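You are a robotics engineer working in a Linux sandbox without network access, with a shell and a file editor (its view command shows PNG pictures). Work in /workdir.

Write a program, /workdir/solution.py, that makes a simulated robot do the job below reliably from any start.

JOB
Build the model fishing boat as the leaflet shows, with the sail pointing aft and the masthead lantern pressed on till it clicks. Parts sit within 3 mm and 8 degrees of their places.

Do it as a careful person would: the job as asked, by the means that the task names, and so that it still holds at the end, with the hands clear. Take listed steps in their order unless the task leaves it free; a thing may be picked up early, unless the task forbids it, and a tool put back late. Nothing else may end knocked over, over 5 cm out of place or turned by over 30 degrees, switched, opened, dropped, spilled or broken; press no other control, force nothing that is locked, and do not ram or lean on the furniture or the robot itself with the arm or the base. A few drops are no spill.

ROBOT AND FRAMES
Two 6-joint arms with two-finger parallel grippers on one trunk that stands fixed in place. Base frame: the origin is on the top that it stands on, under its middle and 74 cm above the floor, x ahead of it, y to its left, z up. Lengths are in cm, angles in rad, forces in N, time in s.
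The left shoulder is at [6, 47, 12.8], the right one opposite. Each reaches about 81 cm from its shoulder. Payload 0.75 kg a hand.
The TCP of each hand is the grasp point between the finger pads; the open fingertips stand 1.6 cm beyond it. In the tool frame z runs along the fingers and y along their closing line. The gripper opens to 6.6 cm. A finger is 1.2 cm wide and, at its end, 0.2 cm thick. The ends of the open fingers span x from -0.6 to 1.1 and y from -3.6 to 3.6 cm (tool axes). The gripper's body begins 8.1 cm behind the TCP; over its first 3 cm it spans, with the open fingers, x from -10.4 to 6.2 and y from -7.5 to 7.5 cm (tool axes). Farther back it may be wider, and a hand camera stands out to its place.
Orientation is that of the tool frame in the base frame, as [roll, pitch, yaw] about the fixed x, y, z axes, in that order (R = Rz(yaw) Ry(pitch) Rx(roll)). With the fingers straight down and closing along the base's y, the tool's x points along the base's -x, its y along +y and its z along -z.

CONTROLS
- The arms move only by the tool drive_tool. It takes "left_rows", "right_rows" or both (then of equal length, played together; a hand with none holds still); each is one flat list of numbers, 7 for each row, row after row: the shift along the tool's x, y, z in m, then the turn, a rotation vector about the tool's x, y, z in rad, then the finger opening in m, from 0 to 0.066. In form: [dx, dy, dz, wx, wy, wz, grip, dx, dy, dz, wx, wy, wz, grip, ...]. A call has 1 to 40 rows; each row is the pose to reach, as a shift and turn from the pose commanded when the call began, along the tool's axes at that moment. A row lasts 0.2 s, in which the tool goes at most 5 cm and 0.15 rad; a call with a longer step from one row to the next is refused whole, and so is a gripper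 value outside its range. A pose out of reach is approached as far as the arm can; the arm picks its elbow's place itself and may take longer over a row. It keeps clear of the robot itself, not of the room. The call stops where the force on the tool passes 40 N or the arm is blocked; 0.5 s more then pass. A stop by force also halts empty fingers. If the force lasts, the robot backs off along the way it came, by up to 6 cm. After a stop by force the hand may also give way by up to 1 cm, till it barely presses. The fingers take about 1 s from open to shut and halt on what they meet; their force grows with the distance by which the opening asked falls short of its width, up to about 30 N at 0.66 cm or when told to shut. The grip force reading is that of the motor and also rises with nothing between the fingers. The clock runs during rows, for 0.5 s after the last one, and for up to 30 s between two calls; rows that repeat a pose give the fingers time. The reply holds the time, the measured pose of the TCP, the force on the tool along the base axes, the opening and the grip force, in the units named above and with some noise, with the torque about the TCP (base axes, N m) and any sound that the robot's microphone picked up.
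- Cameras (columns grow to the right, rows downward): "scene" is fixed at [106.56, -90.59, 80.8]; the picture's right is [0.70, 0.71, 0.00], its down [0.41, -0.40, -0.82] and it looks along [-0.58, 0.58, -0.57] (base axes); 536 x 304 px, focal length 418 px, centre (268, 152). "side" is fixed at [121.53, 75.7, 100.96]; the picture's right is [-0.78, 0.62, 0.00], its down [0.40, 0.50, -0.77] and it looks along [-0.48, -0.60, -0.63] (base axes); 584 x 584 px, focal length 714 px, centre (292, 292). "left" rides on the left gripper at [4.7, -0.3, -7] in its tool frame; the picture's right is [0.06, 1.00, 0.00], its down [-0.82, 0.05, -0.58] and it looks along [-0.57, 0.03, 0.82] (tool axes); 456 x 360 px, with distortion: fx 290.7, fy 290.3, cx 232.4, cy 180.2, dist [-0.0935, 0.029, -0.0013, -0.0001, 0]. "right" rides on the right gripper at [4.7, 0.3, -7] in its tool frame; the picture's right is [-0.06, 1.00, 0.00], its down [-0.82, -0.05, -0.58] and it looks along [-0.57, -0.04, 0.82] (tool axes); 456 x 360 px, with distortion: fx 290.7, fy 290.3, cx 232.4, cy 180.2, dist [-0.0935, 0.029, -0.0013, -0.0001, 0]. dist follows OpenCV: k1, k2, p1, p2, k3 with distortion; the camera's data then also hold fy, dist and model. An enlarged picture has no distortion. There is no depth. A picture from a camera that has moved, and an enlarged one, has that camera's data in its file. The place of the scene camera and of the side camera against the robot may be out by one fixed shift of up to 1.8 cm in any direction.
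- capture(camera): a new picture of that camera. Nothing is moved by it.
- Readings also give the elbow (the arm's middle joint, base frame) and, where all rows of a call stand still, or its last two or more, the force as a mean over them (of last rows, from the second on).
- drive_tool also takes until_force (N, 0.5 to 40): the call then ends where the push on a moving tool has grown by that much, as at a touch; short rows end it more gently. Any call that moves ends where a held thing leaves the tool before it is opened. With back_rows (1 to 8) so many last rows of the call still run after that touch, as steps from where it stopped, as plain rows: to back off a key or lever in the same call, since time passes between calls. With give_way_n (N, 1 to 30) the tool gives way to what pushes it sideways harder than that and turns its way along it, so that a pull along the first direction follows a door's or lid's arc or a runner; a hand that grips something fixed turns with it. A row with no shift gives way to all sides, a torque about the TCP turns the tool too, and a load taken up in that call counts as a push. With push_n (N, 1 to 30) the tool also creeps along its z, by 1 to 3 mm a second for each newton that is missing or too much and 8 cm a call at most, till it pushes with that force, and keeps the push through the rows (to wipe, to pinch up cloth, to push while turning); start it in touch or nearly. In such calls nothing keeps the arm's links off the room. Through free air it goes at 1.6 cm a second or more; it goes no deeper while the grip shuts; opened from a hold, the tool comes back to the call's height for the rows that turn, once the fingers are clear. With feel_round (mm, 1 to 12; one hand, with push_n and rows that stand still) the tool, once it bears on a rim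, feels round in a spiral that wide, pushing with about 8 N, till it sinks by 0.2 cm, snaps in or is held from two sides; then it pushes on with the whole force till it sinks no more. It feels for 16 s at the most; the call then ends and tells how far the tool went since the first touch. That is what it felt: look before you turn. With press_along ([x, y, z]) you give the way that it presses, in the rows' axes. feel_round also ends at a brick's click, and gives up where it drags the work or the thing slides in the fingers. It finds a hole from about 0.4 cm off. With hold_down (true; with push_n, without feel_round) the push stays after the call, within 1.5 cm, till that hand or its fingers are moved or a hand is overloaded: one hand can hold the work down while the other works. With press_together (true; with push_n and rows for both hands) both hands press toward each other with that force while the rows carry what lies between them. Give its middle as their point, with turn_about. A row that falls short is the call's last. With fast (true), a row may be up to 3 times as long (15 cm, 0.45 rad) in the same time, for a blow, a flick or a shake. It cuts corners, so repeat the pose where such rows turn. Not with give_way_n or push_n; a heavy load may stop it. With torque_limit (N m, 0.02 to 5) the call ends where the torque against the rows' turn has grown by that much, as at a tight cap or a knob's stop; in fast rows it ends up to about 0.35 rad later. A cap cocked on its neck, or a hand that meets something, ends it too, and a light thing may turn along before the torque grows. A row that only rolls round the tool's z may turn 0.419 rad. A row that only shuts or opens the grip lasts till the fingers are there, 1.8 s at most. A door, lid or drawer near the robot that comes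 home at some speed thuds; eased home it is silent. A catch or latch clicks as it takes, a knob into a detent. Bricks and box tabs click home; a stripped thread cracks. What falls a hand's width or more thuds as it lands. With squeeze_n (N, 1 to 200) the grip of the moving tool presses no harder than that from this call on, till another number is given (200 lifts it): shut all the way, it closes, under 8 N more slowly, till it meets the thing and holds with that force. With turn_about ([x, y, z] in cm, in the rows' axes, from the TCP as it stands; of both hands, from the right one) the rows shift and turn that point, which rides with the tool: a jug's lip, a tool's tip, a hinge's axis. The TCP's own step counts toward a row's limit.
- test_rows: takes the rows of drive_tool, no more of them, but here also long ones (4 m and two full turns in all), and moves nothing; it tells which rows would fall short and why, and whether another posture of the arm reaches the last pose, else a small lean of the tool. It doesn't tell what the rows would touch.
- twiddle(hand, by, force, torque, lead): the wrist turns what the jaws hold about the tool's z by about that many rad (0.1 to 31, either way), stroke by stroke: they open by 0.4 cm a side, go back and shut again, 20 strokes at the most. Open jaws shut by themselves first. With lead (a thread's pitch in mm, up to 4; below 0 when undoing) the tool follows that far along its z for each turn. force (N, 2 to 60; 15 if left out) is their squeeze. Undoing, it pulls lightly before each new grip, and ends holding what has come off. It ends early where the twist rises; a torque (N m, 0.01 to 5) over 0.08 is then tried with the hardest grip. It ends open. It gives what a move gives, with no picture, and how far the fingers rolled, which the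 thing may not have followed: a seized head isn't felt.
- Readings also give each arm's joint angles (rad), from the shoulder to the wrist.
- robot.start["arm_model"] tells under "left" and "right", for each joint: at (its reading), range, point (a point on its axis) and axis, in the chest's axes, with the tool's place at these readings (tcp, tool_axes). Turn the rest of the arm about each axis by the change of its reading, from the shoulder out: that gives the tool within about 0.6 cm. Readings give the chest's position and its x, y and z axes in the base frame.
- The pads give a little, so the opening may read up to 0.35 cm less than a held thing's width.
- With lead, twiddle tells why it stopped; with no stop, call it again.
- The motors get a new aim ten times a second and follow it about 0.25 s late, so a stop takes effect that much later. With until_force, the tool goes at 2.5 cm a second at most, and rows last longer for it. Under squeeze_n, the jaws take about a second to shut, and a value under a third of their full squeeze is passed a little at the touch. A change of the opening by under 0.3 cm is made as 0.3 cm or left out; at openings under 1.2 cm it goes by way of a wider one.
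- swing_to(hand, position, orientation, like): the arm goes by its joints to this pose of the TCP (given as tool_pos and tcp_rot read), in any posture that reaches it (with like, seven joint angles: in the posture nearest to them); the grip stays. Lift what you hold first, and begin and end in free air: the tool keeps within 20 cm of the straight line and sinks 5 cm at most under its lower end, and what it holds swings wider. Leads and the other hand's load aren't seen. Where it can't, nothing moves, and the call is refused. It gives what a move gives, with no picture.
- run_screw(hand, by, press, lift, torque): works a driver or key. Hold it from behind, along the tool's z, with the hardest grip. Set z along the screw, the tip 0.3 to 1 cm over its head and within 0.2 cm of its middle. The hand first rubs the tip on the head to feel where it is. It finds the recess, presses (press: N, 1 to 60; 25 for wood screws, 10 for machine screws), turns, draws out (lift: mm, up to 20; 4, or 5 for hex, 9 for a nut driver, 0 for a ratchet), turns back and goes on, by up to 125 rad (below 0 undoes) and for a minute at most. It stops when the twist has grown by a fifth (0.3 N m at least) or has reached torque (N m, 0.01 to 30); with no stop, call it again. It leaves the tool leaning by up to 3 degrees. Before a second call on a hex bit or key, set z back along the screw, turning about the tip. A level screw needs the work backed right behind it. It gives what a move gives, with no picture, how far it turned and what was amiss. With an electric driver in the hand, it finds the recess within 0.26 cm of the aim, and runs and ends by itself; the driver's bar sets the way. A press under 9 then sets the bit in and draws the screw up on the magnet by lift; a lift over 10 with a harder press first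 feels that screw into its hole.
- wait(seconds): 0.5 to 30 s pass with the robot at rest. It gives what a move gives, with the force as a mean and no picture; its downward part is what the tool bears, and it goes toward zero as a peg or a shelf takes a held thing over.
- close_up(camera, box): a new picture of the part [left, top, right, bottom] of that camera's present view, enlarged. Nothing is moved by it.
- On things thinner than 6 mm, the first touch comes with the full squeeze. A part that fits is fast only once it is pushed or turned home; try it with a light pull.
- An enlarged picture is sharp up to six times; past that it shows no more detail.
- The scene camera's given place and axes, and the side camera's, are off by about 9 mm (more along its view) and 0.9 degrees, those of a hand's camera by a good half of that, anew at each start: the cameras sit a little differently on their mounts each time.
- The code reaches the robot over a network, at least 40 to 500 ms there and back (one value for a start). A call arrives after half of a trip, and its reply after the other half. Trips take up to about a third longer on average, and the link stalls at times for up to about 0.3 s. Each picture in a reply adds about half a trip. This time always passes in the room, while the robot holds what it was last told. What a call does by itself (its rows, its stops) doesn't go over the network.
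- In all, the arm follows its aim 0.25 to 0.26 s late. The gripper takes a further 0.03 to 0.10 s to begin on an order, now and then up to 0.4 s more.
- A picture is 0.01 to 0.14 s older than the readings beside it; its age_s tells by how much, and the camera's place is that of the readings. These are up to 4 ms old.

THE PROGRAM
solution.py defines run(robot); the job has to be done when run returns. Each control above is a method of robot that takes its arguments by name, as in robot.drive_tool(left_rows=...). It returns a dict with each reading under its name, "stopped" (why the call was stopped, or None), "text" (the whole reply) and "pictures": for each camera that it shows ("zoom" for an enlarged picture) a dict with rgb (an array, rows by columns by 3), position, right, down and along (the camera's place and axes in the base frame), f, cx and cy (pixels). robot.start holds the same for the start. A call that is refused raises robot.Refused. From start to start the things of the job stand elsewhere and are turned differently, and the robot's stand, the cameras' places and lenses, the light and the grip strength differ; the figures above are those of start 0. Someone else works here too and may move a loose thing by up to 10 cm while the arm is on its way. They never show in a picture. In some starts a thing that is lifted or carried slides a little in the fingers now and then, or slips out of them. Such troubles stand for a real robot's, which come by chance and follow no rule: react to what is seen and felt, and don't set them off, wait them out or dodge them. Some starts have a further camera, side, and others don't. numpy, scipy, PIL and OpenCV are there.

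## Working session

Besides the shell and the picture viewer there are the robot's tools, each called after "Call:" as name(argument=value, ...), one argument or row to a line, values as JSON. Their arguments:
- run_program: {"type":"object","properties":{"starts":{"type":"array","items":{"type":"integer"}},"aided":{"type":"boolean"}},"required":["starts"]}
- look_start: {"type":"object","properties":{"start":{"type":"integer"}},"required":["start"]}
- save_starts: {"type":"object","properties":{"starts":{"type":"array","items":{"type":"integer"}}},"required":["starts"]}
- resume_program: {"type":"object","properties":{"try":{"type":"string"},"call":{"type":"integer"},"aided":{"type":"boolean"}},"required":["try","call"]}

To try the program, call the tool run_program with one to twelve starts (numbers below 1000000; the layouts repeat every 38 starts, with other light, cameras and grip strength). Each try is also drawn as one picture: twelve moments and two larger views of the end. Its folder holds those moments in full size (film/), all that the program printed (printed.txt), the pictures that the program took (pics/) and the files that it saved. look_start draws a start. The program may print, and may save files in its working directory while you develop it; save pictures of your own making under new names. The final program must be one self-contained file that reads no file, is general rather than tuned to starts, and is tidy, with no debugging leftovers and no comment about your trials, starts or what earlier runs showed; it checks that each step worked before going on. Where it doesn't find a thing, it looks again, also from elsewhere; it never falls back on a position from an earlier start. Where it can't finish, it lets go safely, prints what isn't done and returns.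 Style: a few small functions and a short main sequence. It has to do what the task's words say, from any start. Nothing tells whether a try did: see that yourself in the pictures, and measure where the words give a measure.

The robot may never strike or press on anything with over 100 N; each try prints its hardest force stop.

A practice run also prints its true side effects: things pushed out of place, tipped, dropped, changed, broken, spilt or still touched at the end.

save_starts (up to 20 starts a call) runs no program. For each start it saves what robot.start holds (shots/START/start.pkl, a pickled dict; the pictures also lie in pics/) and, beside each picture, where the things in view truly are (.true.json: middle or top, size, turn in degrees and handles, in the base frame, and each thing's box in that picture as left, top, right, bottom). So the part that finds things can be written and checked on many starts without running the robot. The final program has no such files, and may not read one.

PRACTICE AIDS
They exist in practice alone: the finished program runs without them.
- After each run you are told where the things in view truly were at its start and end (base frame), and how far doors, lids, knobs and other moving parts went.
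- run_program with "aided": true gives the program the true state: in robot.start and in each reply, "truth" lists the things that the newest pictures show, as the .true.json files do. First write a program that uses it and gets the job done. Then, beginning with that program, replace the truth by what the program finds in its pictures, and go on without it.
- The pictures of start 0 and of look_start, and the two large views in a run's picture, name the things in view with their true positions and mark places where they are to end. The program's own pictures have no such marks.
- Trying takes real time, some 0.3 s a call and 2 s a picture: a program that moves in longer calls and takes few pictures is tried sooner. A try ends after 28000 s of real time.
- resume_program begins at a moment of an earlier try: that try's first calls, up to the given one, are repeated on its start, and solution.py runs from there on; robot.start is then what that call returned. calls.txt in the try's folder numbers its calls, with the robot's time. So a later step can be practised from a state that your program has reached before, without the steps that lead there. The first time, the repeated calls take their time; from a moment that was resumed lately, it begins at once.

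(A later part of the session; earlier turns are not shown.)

```bash
cd /workdir && cut -c1-260 runs/008_start0/notes.txt; tail -n 22 runs/008_start11/notes.txt | cut -c1-260
```

```text
[4 9 5] tray 0.57
[4 10 5] tray 0.62
[4 10 6] leaflet 0.69
[10 19 8] agree 0.75
[10 21 9] square holder [0.35, 0.46] 0.73
[10 21 9] round holder [0.42, 0.53] 0.75
[10 25 13] roof [0.46, 0.1] 0.82
[10 26 15] cabin [0.68, 0.48] 0.82
[10 28 16] wheelhouse [0.55, 0.39] 0.8
[10 29 17] hatch cover [0.32, 0.53] 0.75
[10 29 17] funnel [0.65, 0.14] 0.8
[10 29 17] capstan [0.16, 0.53] 0.75
[10 30 18] lifebuoy [0.4, 0.27] 0.82
[10 30 18] barrel [0.3, 0.69] 0.78
[10 30 18] masthead lantern [0.22, 0.52] 0.78
[10 30 18] red lantern [0.56, 0.26] 0.75
[10 31 19] green lantern [0.59, 0.12] 0.77
[10 31 19] foremast 0.62 0.78
[10 31 19] sail 0.42 0.79
[10 33 21] all 0.78
[10 33 21] hull [50.23 -6.34 -0.  ] 90.09
[10 33 21] leaflet [20.38 -2.97  0.  ] 91.28
[10 33 21] tray [ 56.91 -36.82   0.  ] 92.93
[10 33 21] tray [52.95 28.08 -0.  ] 91.34
[10 33 21] round holder [44.56 22.87  0.5 ] 0.01
[10 33 21] square holder [44.27 33.88  0.5 ] 1.23
[10 33 21] cabin [ 49.06 -41.27   0.5 ] 92.64
[10 33 21] wheelhouse [ 48.6  -32.28   0.5 ] 92.68
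[10 33 21] roof [ 57.55 -40.85   0.5 ] 92.82
[10 33 21] red lantern [ 65.65 -42.46   0.5 ] -0.01
[10 33 21] green lantern [ 65.38 -36.97   0.5 ] -0.01
[10 33 21] lifebuoy [ 65.07 -30.99   0.5 ] -0.0
[10 33 21] funnel [ 56.6  -31.88   0.5 ] -0.0
[10 33 21] sail [44.27 33.91  0.5 ] 91.9
[10 33 21] hatch cover [53.05 23.58  0.5 ] 91.48
[10 33 21] capstan [52.81 33.07  0.5 ] 0.01
[10 33 21] foremast [44.55 22.88  0.5 ] 0.72
[10 33 21] barrel [61.53 23.77  0.5 ] -0.02
[10 33 21] masthead lantern [61.3  33.28  0.5 ] -0.0
[11 46 21] TEXT drive_tool ["right joints allow a turn about the tool's z of: [2.967, -2.967]"]
[12 47 21] fingers 0.8 [-0.17  0.3  -0.07]
[12 48 22] cal 0.75 [ 1.19 -1.26  0.08 -0.05 -0.09  0.03]
[13 52 22] TEXT drive_tool ["right joints allow a turn about the tool's z of: [4.363, -1.745]"]
[14 54 23] cal 0.7 [ 0.22  0.12 -0.01 -0.01  0.02  0.  ]
[15 61 23] TEXT drive_tool ["right joints allow a turn about the tool's z of: [1.571, -4.363]"]
[16 62 23] cal 0.75 [ 0.06  0.15  0.   -0.    0.   -0.01]
[17 68 23] TEXT drive_tool ["right joints allow a turn about the tool's z of: [3.491, -2.618]"]
[18 69 24] cal 0.74 [-0.   -0.09  0.21  0.    0.01  0.01]
[19 79 26] TEXT drive_tool ["right joints allow a turn about the tool's z of: [2.094, -3.84]"]
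[20 80 26] TEXT drive_tool ["right joints allow a turn about the tool's z of: [2.094, -3.84]"]
[23 83 27] look 0.81 0.81 [-0.13  0.03  0.04 -0.    0.    0.  ] [50.24 -6.33  0.01] 90.02 {'name': 'model boat hull', 'centre': [49.0, -5.0, 6.2], 'size': [31.0, 11.0, 12.3], 'yaw': 90.0, 'tilt': 0, 'foot_top_z': [0.0, 12.3]}
[24 86 27] TEXT drive_tool ["right joints allow a turn about the tool's z of: [2.094, -4.014]"]
[24 86 27] [ 0.04  0.05  0.56  0.   -0.01  0.  ]
[27 88 28] look 0.82 0.8 [-0.13  0.01  0.03 -0.    0.    0.  ] [50.24 -6.33  0.01] 90.02 {'name': 'model boat hull', 'centre': [49.0, -5.0, 6.2], 'size': [31.0, 11.0, 12.3], 'yaw': 90.0, 'tilt': 0, 'foot_top_z': [0.0, 12.3]}
[28 91 28] TEXT drive_tool ["right joints allow a turn about the tool's z of: [2.094, -4.014]"]
[28 91 28] 3.46 29.7
[31 94 29] look 0.81 0.81 [-0.13  0.01  0.05 -0.    0.    0.  ] [50.25 -6.32  0.01] 90.01 {'name': 'model boat hull', 'centre': [49.0, -5.0, 6.2], 'size': [31.0, 11.0, 12.3], 'yaw': 90.0, 'tilt': 0, 'foot_top_z': [0.0, 12.3]}
[32 101 29] TEXT drive_tool ["right joints allow a turn about the tool's z of: [2.094, -3.84]"]
[32 101 29] [10.8, 9.9, 1.4] 3.47 [49.05 -5.52  0.01] 98.01
[35 104 30] look 0.49 0.8 [-0.08  0.06  0.04  0.   -0.01  0.01] [50.1  -6.18 -0.08] 93.73 {'name': 'model boat hull', 'centre': [48.5, -5.0, 6.2], 'size': [31.0, 11.0, 12.3], 'yaw': 92.0, 'tilt': 0, 'foot_top_z': [0.0, 12.3]}
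[36 109 30] TEXT drive_tool ["right joints allow a turn about the tool's z of: [2.269, -3.84]"]
[36 109 30] [10.0, 8.2, 0.7] 3.51 [48.9  -5.38 -0.08] 101.73
[39 111 30] look 0.47 0.8 [-0.06  0.05  0.05 -0.   -0.01  0.01] [50.04 -6.07 -0.17] 95.88 {'name': 'model boat hull', 'centre': [48.3, -5.0, 6.2], 'size': [31.0, 11.0, 12.3], 'yaw': 94.0, 'tilt': 0, 'foot_top_z': [0.0, 12.3]}
[40 116 30] TEXT drive_tool ["right joints allow a turn about the tool's z of: [2.269, -3.665]"]
[40 116 30] [2.1, -1.6, 0.1] 3.52 [48.84 -5.27 -0.17] 103.87
[43 118 31] look 0.48 0.78 [-0.08  0.07  0.04 -0.   -0.01  0.01] [49.76 -6.02 -0.18] 98.28 {'name': 'model boat hull', 'centre': [48.1, -4.9, 6.2], 'size': [31.0, 11.0, 12.3], 'yaw': 96.0, 'tilt': 0, 'foot_top_z': [0.0, 12.3]}
[44 123 31] TEXT drive_tool ["right joints allow a turn about the tool's z of: [2.269, -3.665]"]
[44 123 31] [14.9, 15.1, 1.7] 3.54 [48.56 -5.22 -0.18] 106.28
[47 126 33] look 0.48 0.79 [-0.07  0.08  0.07 -0.   -0.01  0.01] [49.59 -6.   -0.17] 100.12 {'name': 'model boat hull', 'centre': [47.9, -4.9, 6.2], 'size': [31.0, 11.0, 12.3], 'yaw': 98.0, 'tilt': 0, 'foot_top_z': [0.0, 12.3]}
[48 131 33] TEXT drive_tool ["right joints allow a turn about the tool's z of: [2.269, -3.665]"]
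[48 131 33] [9.6, 9.1, 0.3] 3.54 [48.39 -5.2  -0.17] 108.12
[51 135 34] look 0.48 0.78 [-0.09  0.06  0.08 -0.   -0.01  0.01] [49.43 -5.96 -0.15] 101.59 {'name': 'model boat hull', 'centre': [47.7, -4.9, 6.2], 'size': [31.0, 11.0, 12.3], 'yaw': 100.0, 'tilt': 0, 'foot_top_z': [0.0, 12.3]}
[52 139 34] TEXT drive_tool ["right joints allow a turn about the tool's z of: [2.269, -3.665]"]
[52 139 34] [14.0, 11.9, 2.3] 3.53 [48.23 -5.16 -0.15] 109.59
[55 142 35] look 0.82 0.8 [-0.13  0.05  0.04 -0.    0.    0.  ] [48.74 -6.15  0.01] 102.12 {'name': 'model boat hull', 'centre': [47.5, -4.8, 6.2], 'size': [31.0, 11.0, 12.3], 'yaw': 102.0, 'tilt': 0, 'foot_top_z': [0.0, 12.3]}
[56 144 35] TEXT drive_tool ["right joints allow a turn about the tool's z of: [2.269, -3.665]"]
[57 147 35] TEXT drive_tool ["right joints allow a turn about the tool's z of: [2.443, -3.665]"]
[60 150 35] look 0.81 0.81 [-0.14  0.04  0.05 -0.    0.   -0.  ] [48.74 -6.14  0.  ] 102.14 {'name': 'model boat hull', 'centre': [47.5, -4.8, 6.2], 'size': [31.0, 11.0, 12.3], 'yaw': 102.0, 'tilt': 0, 'foot_top_z': [0.0, 12.3]}
[61 157 36] TEXT drive_tool ["right joints allow a turn about the tool's z of: [3.142, -2.793]"]
[62 159 36] TEXT drive_tool ["right joints allow a turn about the tool's z of: [3.142, -2.793]"]
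[62 159 36] end
[31 99 29] [16.5, 7.2, -1.8] 3.47 [ 50.43 -10.78  -0.  ] 169.65
[34 103 29] look 0.82 0.8 [ 0.05 -0.01  0.06 -0.    0.   -0.  ] [ 51.05 -11.4    0.  ] 172.63 {'name': 'model boat hull', 'centre': [50.3, -11.9, 6.2], 'size': [31.0, 11.0, 12.3], 'yaw': 172.0, 'tilt': 0, 'foot_top_z': [0.0, 12.3]}
[35 109 29] TEXT drive_tool ["right joints allow a turn about the tool's z of: [3.84, -2.094]"]
[35 109 29] [11.9, 4.5, -4.2] 3.47 [ 49.85 -10.6    0.  ] 164.63
[38 112 30] look 0.81 0.79 [ 0.03 -0.01  0.05 -0.    0.    0.  ] [ 50.37 -11.22  -0.01] 167.02 {'name': 'model boat hull', 'centre': [49.6, -11.7, 6.2], 'size': [31.0, 11.0, 12.3], 'yaw': 166.0, 'tilt': 0, 'foot_top_z': [0.0, 12.3]}
[39 117 30] TEXT drive_tool ["right joints allow a turn about the tool's z of: [3.665, -2.269]"]
[39 117 30] [13.3, 6.2, -3.0] 3.47 [ 49.17 -10.42  -0.01] 159.02
[42 121 31] look 0.81 0.77 [ 0.04 -0.02  0.04 -0.    0.    0.  ] [ 49.74 -11.1   -0.  ] 162.26 {'name': 'model boat hull', 'centre': [49.0, -11.6, 6.2], 'size': [31.0, 11.0, 12.3], 'yaw': 162.0, 'tilt': 0, 'foot_top_z': [0.0, 12.3]}
[43 127 31] TEXT drive_tool ["right joints allow a turn about the tool's z of: [3.491, -2.443]"]
[43 127 31] [15.2, 8.0, -2.6] 3.47 [ 48.54 -10.3   -0.  ] 154.26
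[46 130 32] look 0.81 0.76 [ 0.02 -0.    0.04 -0.    0.   -0.  ] [ 49.12 -10.95  -0.01] 157.42 {'name': 'model boat hull', 'centre': [48.4, -11.4, 6.2], 'size': [31.0, 11.0, 12.3], 'yaw': 157.0, 'tilt': 0, 'foot_top_z': [0.0, 12.3]}
[47 136 32] TEXT drive_tool ["right joints allow a turn about the tool's z of: [3.491, -2.618]"]
[47 136 32] [14.7, 7.6, -2.5] 3.47 [ 47.92 -10.15  -0.01] 149.42
[50 139 33] look 0.81 0.75 [ 0.03 -0.03  0.05 -0.    0.   -0.  ] [ 48.5 -10.8  -0. ] 152.54 {'name': 'model boat hull', 'centre': [47.8, -11.3, 6.2], 'size': [31.0, 11.0, 12.3], 'yaw': 152.0, 'tilt': 0, 'foot_top_z': [0.0, 12.3]}
[51 146 33] TEXT drive_tool ["right joints allow a turn about the tool's z of: [3.316, -2.793]"]
[51 146 33] [13.3, 8.3, -2.2] 3.47 [ 47.3 -10.   -0. ] 144.54
[54 149 34] look 0.81 0.77 [ 0.05 -0.02  0.04 -0.    0.   -0.  ] [ 47.9  -10.62  -0.01] 147.75 {'name': 'model boat hull', 'centre': [47.2, -11.1, 6.2], 'size': [31.0, 11.0, 12.3], 'yaw': 147.0, 'tilt': 0, 'foot_top_z': [0.0, 12.3]}
[55 152 34] TEXT drive_tool ["right joints allow a turn about the tool's z of: [3.316, -2.618]"]
[56 155 34] TEXT drive_tool ["right joints allow a turn about the tool's z of: [3.316, -2.618]"]
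[59 157 35] look 0.81 0.79 [ 0.09  0.01  0.07 -0.01  0.   -0.  ] [ 47.9  -10.62  -0.  ] 147.74 {'name': 'model boat hull', 'centre': [47.2, -11.1, 6.2], 'size': [31.0, 11.0, 12.3], 'yaw': 147.0, 'tilt': 0, 'foot_top_z': [0.0, 12.3]}
[60 164 35] TEXT drive_tool ["right joints allow a turn about the tool's z of: [3.316, -2.793]"]
[60 164 35] end
```

```bash
cd /workdir && ls && wc -l src/*.py dev/*.py
```

```text
dev
old
pics
runs
shots
solution.py
src
start0
tmp
   54 src/a_head.py
  116 src/b_shape.py
  157 src/c_models.py
  300 src/d_fit.py
  155 src/e_arm.py
  134 src/f_bench.py
  101 src/g_plan.py
   36 dev/base0.py
   43 dev/base1.py
   42 dev/bundle.py
   40 dev/hook.py
   27 dev/kin.py
   15 dev/ld.py
    7 dev/load.py
  116 dev/pmodels.py
   12 dev/sheet.py
   37 dev/t1.py
   20 dev/t2.py
   33 dev/t3.py
   30 dev/t4.py
   31 dev/t5.py
   20 dev/t6.py
   20 dev/t7.py
   10 dev/t8.py
   22 dev/t9.py
   28 dev/x1.py
 1606 total
```

```bash
cd /workdir && cat src/a_head.py src/b_shape.py src/c_models.py
```

```text
"""Builds the model fishing boat.

Every part is found by fitting a solid model of it to the edges in camera pictures. The same fit,
over several cameras at once, measures a held part against its seat while the arm lines it up.
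Lengths are in cm; poses are 4 x 4 matrices in the base frame unless stated otherwise.
"""
import functools
import itertools

import cv2
import numpy as np
from scipy.optimize import least_squares
from scipy.spatial.transform import Rotation

inv, norm = np.linalg.inv, np.linalg.norm


# ---------------------------------------------------------------- poses

def pose(shift=(0, 0, 0), turn=(0, 0, 0)):
    T = np.eye(4)
    T[:3, :3] = cv2.Rodrigues(np.array(turn, float))[0]
    T[:3, 3] = shift
    return T


def at(x=0.0, y=0.0, z=0.0, yaw=0.0):
    return pose((x, y, z), (0, 0, np.radians(yaw)))


def turn_of(T):
    return Rotation.from_matrix(T[:3, :3]).as_rotvec()


def difference(A, B):
    """The shift and turn that take pose B to pose A."""
    return np.r_[A[:3, 3] - B[:3, 3], turn_of(A @ inv(B))]


def yaw_of(T):
    return np.degrees(np.arctan2(T[1, 0], T[0, 0]))


def tilt_of(T):
    return np.degrees(np.arccos(np.clip(T[2, 2], -1, 1)))


def apply(T, points):
    return np.asarray(points, float) @ T[:3, :3].T + T[:3, 3]


def unit(v):
    return v / (norm(v, axis=-1, keepdims=True) + 1e-12)


# ---------------------------------------------------------------- solid models

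SIDES = 24
NOTHING = (1e3, -1, -1, -1, 0, 0, 0)


def loft(lower, upper, colour, outlined=True):
    """A convex solid between two rings of corners that run anticlockwise."""
    return [(np.array(lower, float), np.array(upper, float), colour, outlined)]


def ring(outline, z):
    return [(x, y, z) for x, y in outline]


def block(length, width, z0, z1, colour, x=0.0, y=0.0, outlined=True):
    corners = [(x + i * length / 2, y + j * width / 2) for i, j in ((1, 1), (-1, 1), (-1, -1), (1, -1))]
    return loft(ring(corners, z0), ring(corners, z1), colour, outlined)


def lathe(profile, colour, x=0.0, y=0.0):
    """A turned solid from its (radius, height) profile."""
    angles = np.arange(SIDES) * 2 * np.pi / SIDES
    rings = [ring(zip(x + r * np.cos(angles), y + r * np.sin(angles)), z) for r, z in profile]
    return [solid for pair in zip(rings, rings[1:]) for solid in loft(*pair, colour)]


def rod(radius, z0, z1, colour, x=0.0, y=0.0, bevel=0.0):
    top = [(radius, z1 - bevel), (radius - bevel, z1)] if bevel else [(radius, z1)]
    return lathe([(radius, z0)] + top, colour, x, y)


def moved(solids, T):
    return [(apply(T, lower), apply(T, upper), *rest) for lower, upper, *rest in solids]


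class Shape:
    """Convex solids and thin dark lines, prepared for ray casting and for tracing their edges."""

    def __init__(self, solids, lines=()):
        self.planes = np.tile([0.0, 0, 0, 1], (len(solids), SIDES + 2, 1))
        self.colours = np.array([solid[2] for solid in solids], float)
        self.solids = corners = [np.vstack(solid[:2]) for solid in solids]
        self.corners = np.vstack(corners)
        self.middle = (self.corners.min(0) + self.corners.max(0)) / 2
        self.radius = norm(self.corners - self.middle, axis=1).max()
        self.centres = np.array([c.mean(0) for c in corners])
        self.radii = np.array([norm(c - c.mean(0), axis=1).max() for c in corners])
        edges = [(a, b, (0, 0, 1), (0, 0, 1), (1, 1, 0)) for a, b in lines]
        for k, (lower, upper, _, outlined) in enumerate(solids):
            next_lower, next_upper = np.roll(lower, -1, 0), np.roll(upper, -1, 0)
            sides = unit(np.cross(next_upper - lower, upper - next_lower))
            caps = -unit(np.cross(lower, next_lower).sum(0)), unit(np.cross(upper, next_upper).sum(0))
            normals = np.vstack([sides, *caps])
            self.planes[k, :len(normals)] = np.c_[normals, (corners[k] @ normals.T).max(0)]
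            for i in range(len(sides) if outlined else 0):
                for a, b, other in ((lower[i], next_lower[i], caps[0]), (upper[i], next_upper[i], caps[1]),
                                    (lower[i], upper[i], sides[i - 1])):
                    edges.append((a, b, sides[i], other, (sides[i] @ other < 0.8, 0, 0)))
        self.starts, self.ends, self.faces_a, self.faces_b, flags = np.array(edges, float).reshape(-1, 5, 3).swapaxes(0, 1)
        self.sharp, self.is_line = flags[:, 0] > 0, flags[:, 1] > 0

    def samples(self):
        """Points spread along the edges."""
        points = np.linspace(self.starts, self.ends, 12).reshape(-1, 3)
        return points[np.unique(np.round(points / 0.8), axis=0, return_index=True)[1]]

    def cast(self, origin, rays):
        """Distance, colour and surface normal where each ray first meets the shape."""
        towards = self.centres - origin
        ray, solid = np.nonzero((towards ** 2).sum(1) - (rays @ towards.T) ** 2 < self.radii ** 2)
        planes = self.planes[solid]
        slope = (planes[:, :, :3] @ rays[ray][:, :, None])[:, :, 0] + 1e-12
        reach = (self.planes[:, :, 3] - self.planes[:, :, :3] @ origin)[solid] / slope
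        entries = np.where(slope < 0, reach, -np.inf)
        entry = entries.max(1)
        hits = np.flatnonzero((entry > 0) & (entry < np.where(slope > 0, reach, np.inf).min(1)))
        hits = hits[np.argsort(-entry[hits])]
        found = np.tile(NOTHING, (len(rays), 1))
        found[ray[hits]] = np.c_[entry[hits], self.colours[solid[hits]], planes[hits, entries[hits].argmax(1), :3]]
        return found

    def distance(self, points, within):
        """How far each point is from the shape, counted up to within."""
        point, solid = np.nonzero(norm(points[:, None] - self.centres, axis=2) < self.radii + within)
        planes = self.planes[solid]
        found = np.full(len(points), float(within))
        np.minimum.at(found, point, ((planes[:, :, :3] @ points[point][:, :, None])[:, :, 0] - planes[:, :, 3]).max(1))
        return found


class Body:
    """Anything with a pose, on its own or riding on a parent: a part, a hand, a camera."""

    def __init__(self, name, shape=None, local=None, parent=None):
        self.name, self.shape, self.local, self.parent = name, shape, local, parent

    @property
    def pose(self):
        return self.parent.pose @ self.local if self.parent else self.local

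    @property
    def place(self):
        return self.pose[:3, 3]

    @property
    def middle(self):
        return apply(self.pose, self.shape.middle)

    def chain(self):
        return [self] + (self.parent.chain() if self.parent else [])

    def ride_on(self, parent):
        self.local, self.parent = inv(parent.pose) @ self.pose if parent else self.pose, parent


# ---------------------------------------------------------------- the kit

WOOD, DECK, TABLE, BROWN = (140, 100, 65), (150, 118, 78), (130, 102, 78), (45, 30, 20)
WHITE, CREAM, BRASS, DARK = (168, 162, 156), (160, 143, 100), (90, 60, 8), (22, 21, 21)
RED, GREEN, YELLOW, BLUE = (124, 22, 8), (10, 92, 35), (135, 95, 4), (35, 60, 92)
ORANGE, RUST, TEAL = (165, 70, 25), (100, 40, 13), (55, 88, 85)
DECK_Z, TRAY_Z = 6.2, 0.5


def on_wall(solids, yaw, distance):
    """Stands solids that were drawn flat on the upright wall that faces -y, turned by yaw."""
    return moved(solids, at(yaw=yaw) @ at(y=-distance) @ pose(turn=(np.pi / 2, 0, 0)))


def hull_shape():
    side = [(-15.5, 2.58), (-14.82, 3.59), (-13.09, 4.48), (-10.15, 5.09), (-4.04, 5.5), (2.98, 5.4),
            (7.46, 4.71), (10.83, 3.58), (13.42, 2.08), (15.5, 0.22)]
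    rail, z = np.array([(x, -y) for x, y in side] + side[::-1]), DECK_Z
    keel, waterline = ring(rail * (0.75, 0.3), 1.5), ring(rail * (0.9, 0.8), z - 3)
    solids = (block(24.83, 8.33, 0, 1.2, DARK) + loft(keel, waterline, BROWN, False)
              + loft(waterline, ring(rail, z - 0.1), TEAL, False) + loft(ring(rail, z - 0.1), ring(rail, z), DECK, False)
              + block(1.62, 1.62, z, z + 1.75, BRASS, -13.4) + block(1, 1, z, z + 1.754, DARK, -13.4)
              + rod(0.945, z, z + 1.73, BRASS, 7.4) + rod(0.6, z, z + 1.734, DARK, 7.4))
    for x, radius, height in ((-9.9, 0.39, 1.6), (-5.8, 0.295, 6.05), (-3.2, 0.295, 6.05), (11.49, 0.28, 1.05)):
        solids += rod(radius, z, z + height, WOOD, x, bevel=0.1)
    for k in (-1, 1):
        solids += block(0.37, 4.44, z, z + 0.75, BROWN, 2.4 + k * 1.54) + block(3.45, 0.37, z, z + 0.75, BROWN, 2.4, k * 2.035)
    for a, b in zip(rail, np.roll(rail, 1, 0)):
        heading = np.degrees(np.arctan2(*(b - a)[::-1]))
        solids += moved(rod(0.195, 0, norm(b - a), WHITE), at(*a, z, heading) @ pose(turn=(0, np.pi / 2, 0)))
    seams = [(-15.2, 15), (-15.2, 13.7), (-15.2, 12.2), (-14.4, 10.3), (-12, 7)]
    return Shape(solids, [[(x, 1.1 * k, z + 0.005) for x in seams[abs(k)]] for k in range(-4, 5)])


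def tray_shape():
    centres = np.repeat([(8.9, 11.9), (-8.9, 11.9), (-8.9, -11.9), (8.9, -11.9)], 4, axis=0)
    angles = (np.arange(4)[:, None] + np.linspace(0, 1, 4)).ravel() * np.pi / 2
    outer, inner = (centres + r * np.c_[np.cos(angles), np.sin(angles)] for r in (1.09, 0.69))
    solids = loft(ring(outer, 0), ring(outer, TRAY_Z - 0.01), TEAL, False)
    for i in range(len(outer)):
        piece = [outer[i - 1], outer[i], inner[i], inner[i - 1]]
        solids += loft(ring(piece, TRAY_Z), ring(piece, 1.05), TEAL)
    return Shape(solids)


def leaflet_shape():
    sheet = [[(21 * i, y + j, z) for i, j in ((1, 0.3), (-1, 0.3), (-1, 0), (1, 0))] for y, z in ((-9.55, 0.2), (4.07, 26.35))]
    foot = [(20.5, 9.6, 0), (-20.5, 9.6, 0), (-20.5, -9, 0), (20.5, -9, 0)]
    return Shape(loft(*sheet, WHITE) + loft(foot, np.array(sheet[1]) * (0.97, 1, 0.97), WHITE, False))


def cabin_solids():
    solids = block(6.01, 5.01, 0, 2.35, WHITE)
    for k in (-1, 1):
        solids += rod(0.32, -0.004, 2.354, DARK, 1.3 * k)
        solids += on_wall(sum((rod(0.46, 0, 0.015, DARK, x, 1.145) for x in (-1.8, 0, 1.8)), []), 90 + 90 * k, 2.505)
    return solids


def wheelhouse_solids():
    solids = block(4.61, 4.0, 0, 2.76, CREAM)
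    for k in (-1, 1):
        solids += rod(0.32, -0.004, 2.764, DARK, 1.3 * k)
        solids += on_wall(sum((block(0.99, 1.08, 0, 0.03, DARK, x, 1.825) for x in (-1.3, 0, 1.3)), []), 90 + 90 * k, 2.0)
        solids += on_wall(sum((block(1.38, 1.08, 0, 0.03, DARK, x, 1.825) for x in (-0.9, 0.9)), []), 90 * k, 2.305)
    return solids


def roof_solids():
    return (block(6.6, 5.39, 0, 1.14, RED) + rod(0.5, 1.14, 2.28, WOOD, -1.5, bevel=0.1)
            + rod(0.25, 1.14, 2.1, WOOD, 2.1, 1.7, 0.1) + rod(0.25, 1.14, 2.1, WOOD, 2.1, -1.7, 0.1))


def side_lantern_solids(colour):
    return rod(0.705, 0, 0.265, BRASS) + lathe([(0.685, 0.265), (0.685, 1.475), (0.39, 1.8)], colour)


def lifebuoy_solids():
    return lathe([(1.3, 0), (1.5, 0.19), (1.5, 0.81), (1.3, 1.0)], ORANGE) + rod(0.62, -0.004, 1.004, ORANGE)


def funnel_solids():
    return rod(1.2, 0, 5.16, YELLOW) + rod(1.212, 3.99, 5.05, DARK) + rod(0.94, 5, 5.164, DARK)


def sail_solids():
    cloth = [(-0.4, 3.25), (-0.4, 9.44), (-3.0, 8.0), (-5.19, 3.65)]
    return (block(1, 1, 0, 1.8, WOOD) + rod(0.605, 1.8, 11.15, WOOD, bevel=0.12)
            + on_wall(loft(ring(cloth, -0.18), ring(cloth, 0.18), RUST), 0, 0))


def hatch_solids():
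    return (block(2.55, 3.55, 0, 0.73, BROWN) + block(3.56, 4.54, 0.73, 1.76, BLUE)
            + block(0.4, 4.6, 1.76, 1.86, BLUE, -1) + block(0.4, 4.6, 1.76, 1.86, BLUE, 1))


def capstan_solids():
    return lathe([(1.195, 0), (1.195, 1.32), (0.9, 1.6), (0.9, 1.9), (1.195, 2.18), (1.1, 2.6)], DARK)


def foremast_solids():
    return rod(0.605, 0, 8.1, WOOD, bevel=0.05) + rod(0.35, 8.1, 11.95, WOOD, bevel=0.15)


def barrel_solids():
    return rod(1.31, 0, 1.33, WHITE) + rod(1.32, 0.5, 0.86, BLUE) + rod(0.37, -0.004, 1.334, DARK)


def masthead_solids():
    return lathe([(0.805, 0), (0.805, 1.45), (0.33, 2.05)], BRASS) + rod(0.815, 0.46, 1.29, CREAM)


class Part(Body):
    """A part of the boat.

    It belongs at seat on the body named carrier and slides down by travel to get there. It looks
    the same after a turn by period degrees (0: round). The fingertips take it at one of heights,
    across widths (along its y, then along its x)."""

    def __init__(self, name, solids, carrier, seat, travel, period, heights, widths):
        super().__init__(name, Shape(solids))
        self.carrier, self.seat, self.travel, self.period = carrier, at(*seat), travel, period
        self.heights, self.widths = heights, widths
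        self.top = self.shape.corners[:, 2].max()


def kit():
    """The parts in the leaflet's order. The hull's x points to the bow and its y to port."""
    return [
        Part("cabin", cabin_solids(), "hull", (-4.5, 0, DECK_Z), 6.1, 180, (1.1,), (5.0, 6.0)),
        Part("wheelhouse", wheelhouse_solids(), "hull", (-4.5, 0, 8.6), 3.7, 180, (1.3,), (4.0, 4.6)),
        Part("roof", roof_solids(), "hull", (-4.5, 0, 11.4), 0.9, 360, (0.6,), (5.4,)),
        Part("red lantern", side_lantern_solids(RED), "roof", (2.1, 1.7, 1.2), 0.9, 0, (0.9,), (1.4,)),
        Part("green lantern", side_lantern_solids(GREEN), "roof", (2.1, -1.7, 1.2), 0.9, 0, (0.9,), (1.4,)),
        Part("lifebuoy", lifebuoy_solids(), "roof", (-1.5, 0, 1.2), 1.1, 0, (0.5,), (3.0,)),
        Part("funnel", funnel_solids(), "hull", (-9.9, 0, DECK_Z), 1.6, 0, (3.2, 4.2), (2.4,)),
        Part("sail", sail_solids(), "hull", (-13.4, 0, DECK_Z), 1.8, 360, (10.1,), (1.2,)),
        Part("hatch cover", hatch_solids(), "hull", (2.4, 0, DECK_Z), 0.8, 180, (1.25,), (4.6, 3.6)),
        Part("capstan", capstan_solids(), "hull", (11.5, 0, DECK_Z), 1.1, 0, (0.9,), (2.4,)),
        Part("foremast", foremast_solids(), "hull", (7.4, 0, DECK_Z), 1.8, 0, (6.8,), (1.2,)),
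        Part("barrel", barrel_solids(), "foremast", (0, 0, 8.1), 3.9, 0, (0.65,), (2.6,)),
        Part("masthead lantern", masthead_solids(), "foremast", (0, 0, 11.0), 1.0, 0, (0.7,), (1.6,)),
    ]


def hand_shape(opening):
    """The gripper in the tool frame. Only the ends of the fingers are exact enough to be traced."""
    solids = block(4.4, 15, -12, -7.6, DARK, outlined=False) + block(5.6, 4.8, -14.5, -9, DARK, -7.6, outlined=False)
    solids += block(6, 6, -22, -12, DARK, outlined=False)
    for k in (1, -1):
        root, middle, tip = ([(x, k * (opening / 2 + y), z) for x, y in ((x1, y1), (x0, y1), (x0, y0), (x1, y0))][::k]
                             for x0, x1, y0, y1, z in ((-2.9, 2.9, 0.85, 2.7, -6.8), (-2.02, 1.82, 0.52, 2.44, -3.5),
                                                       (-0.135, 0.846, 0.0, 0.14, 1.59)))
        solids += loft(root, middle, DARK, False) + loft(middle, tip, DARK)
    return Shape(solids)
```

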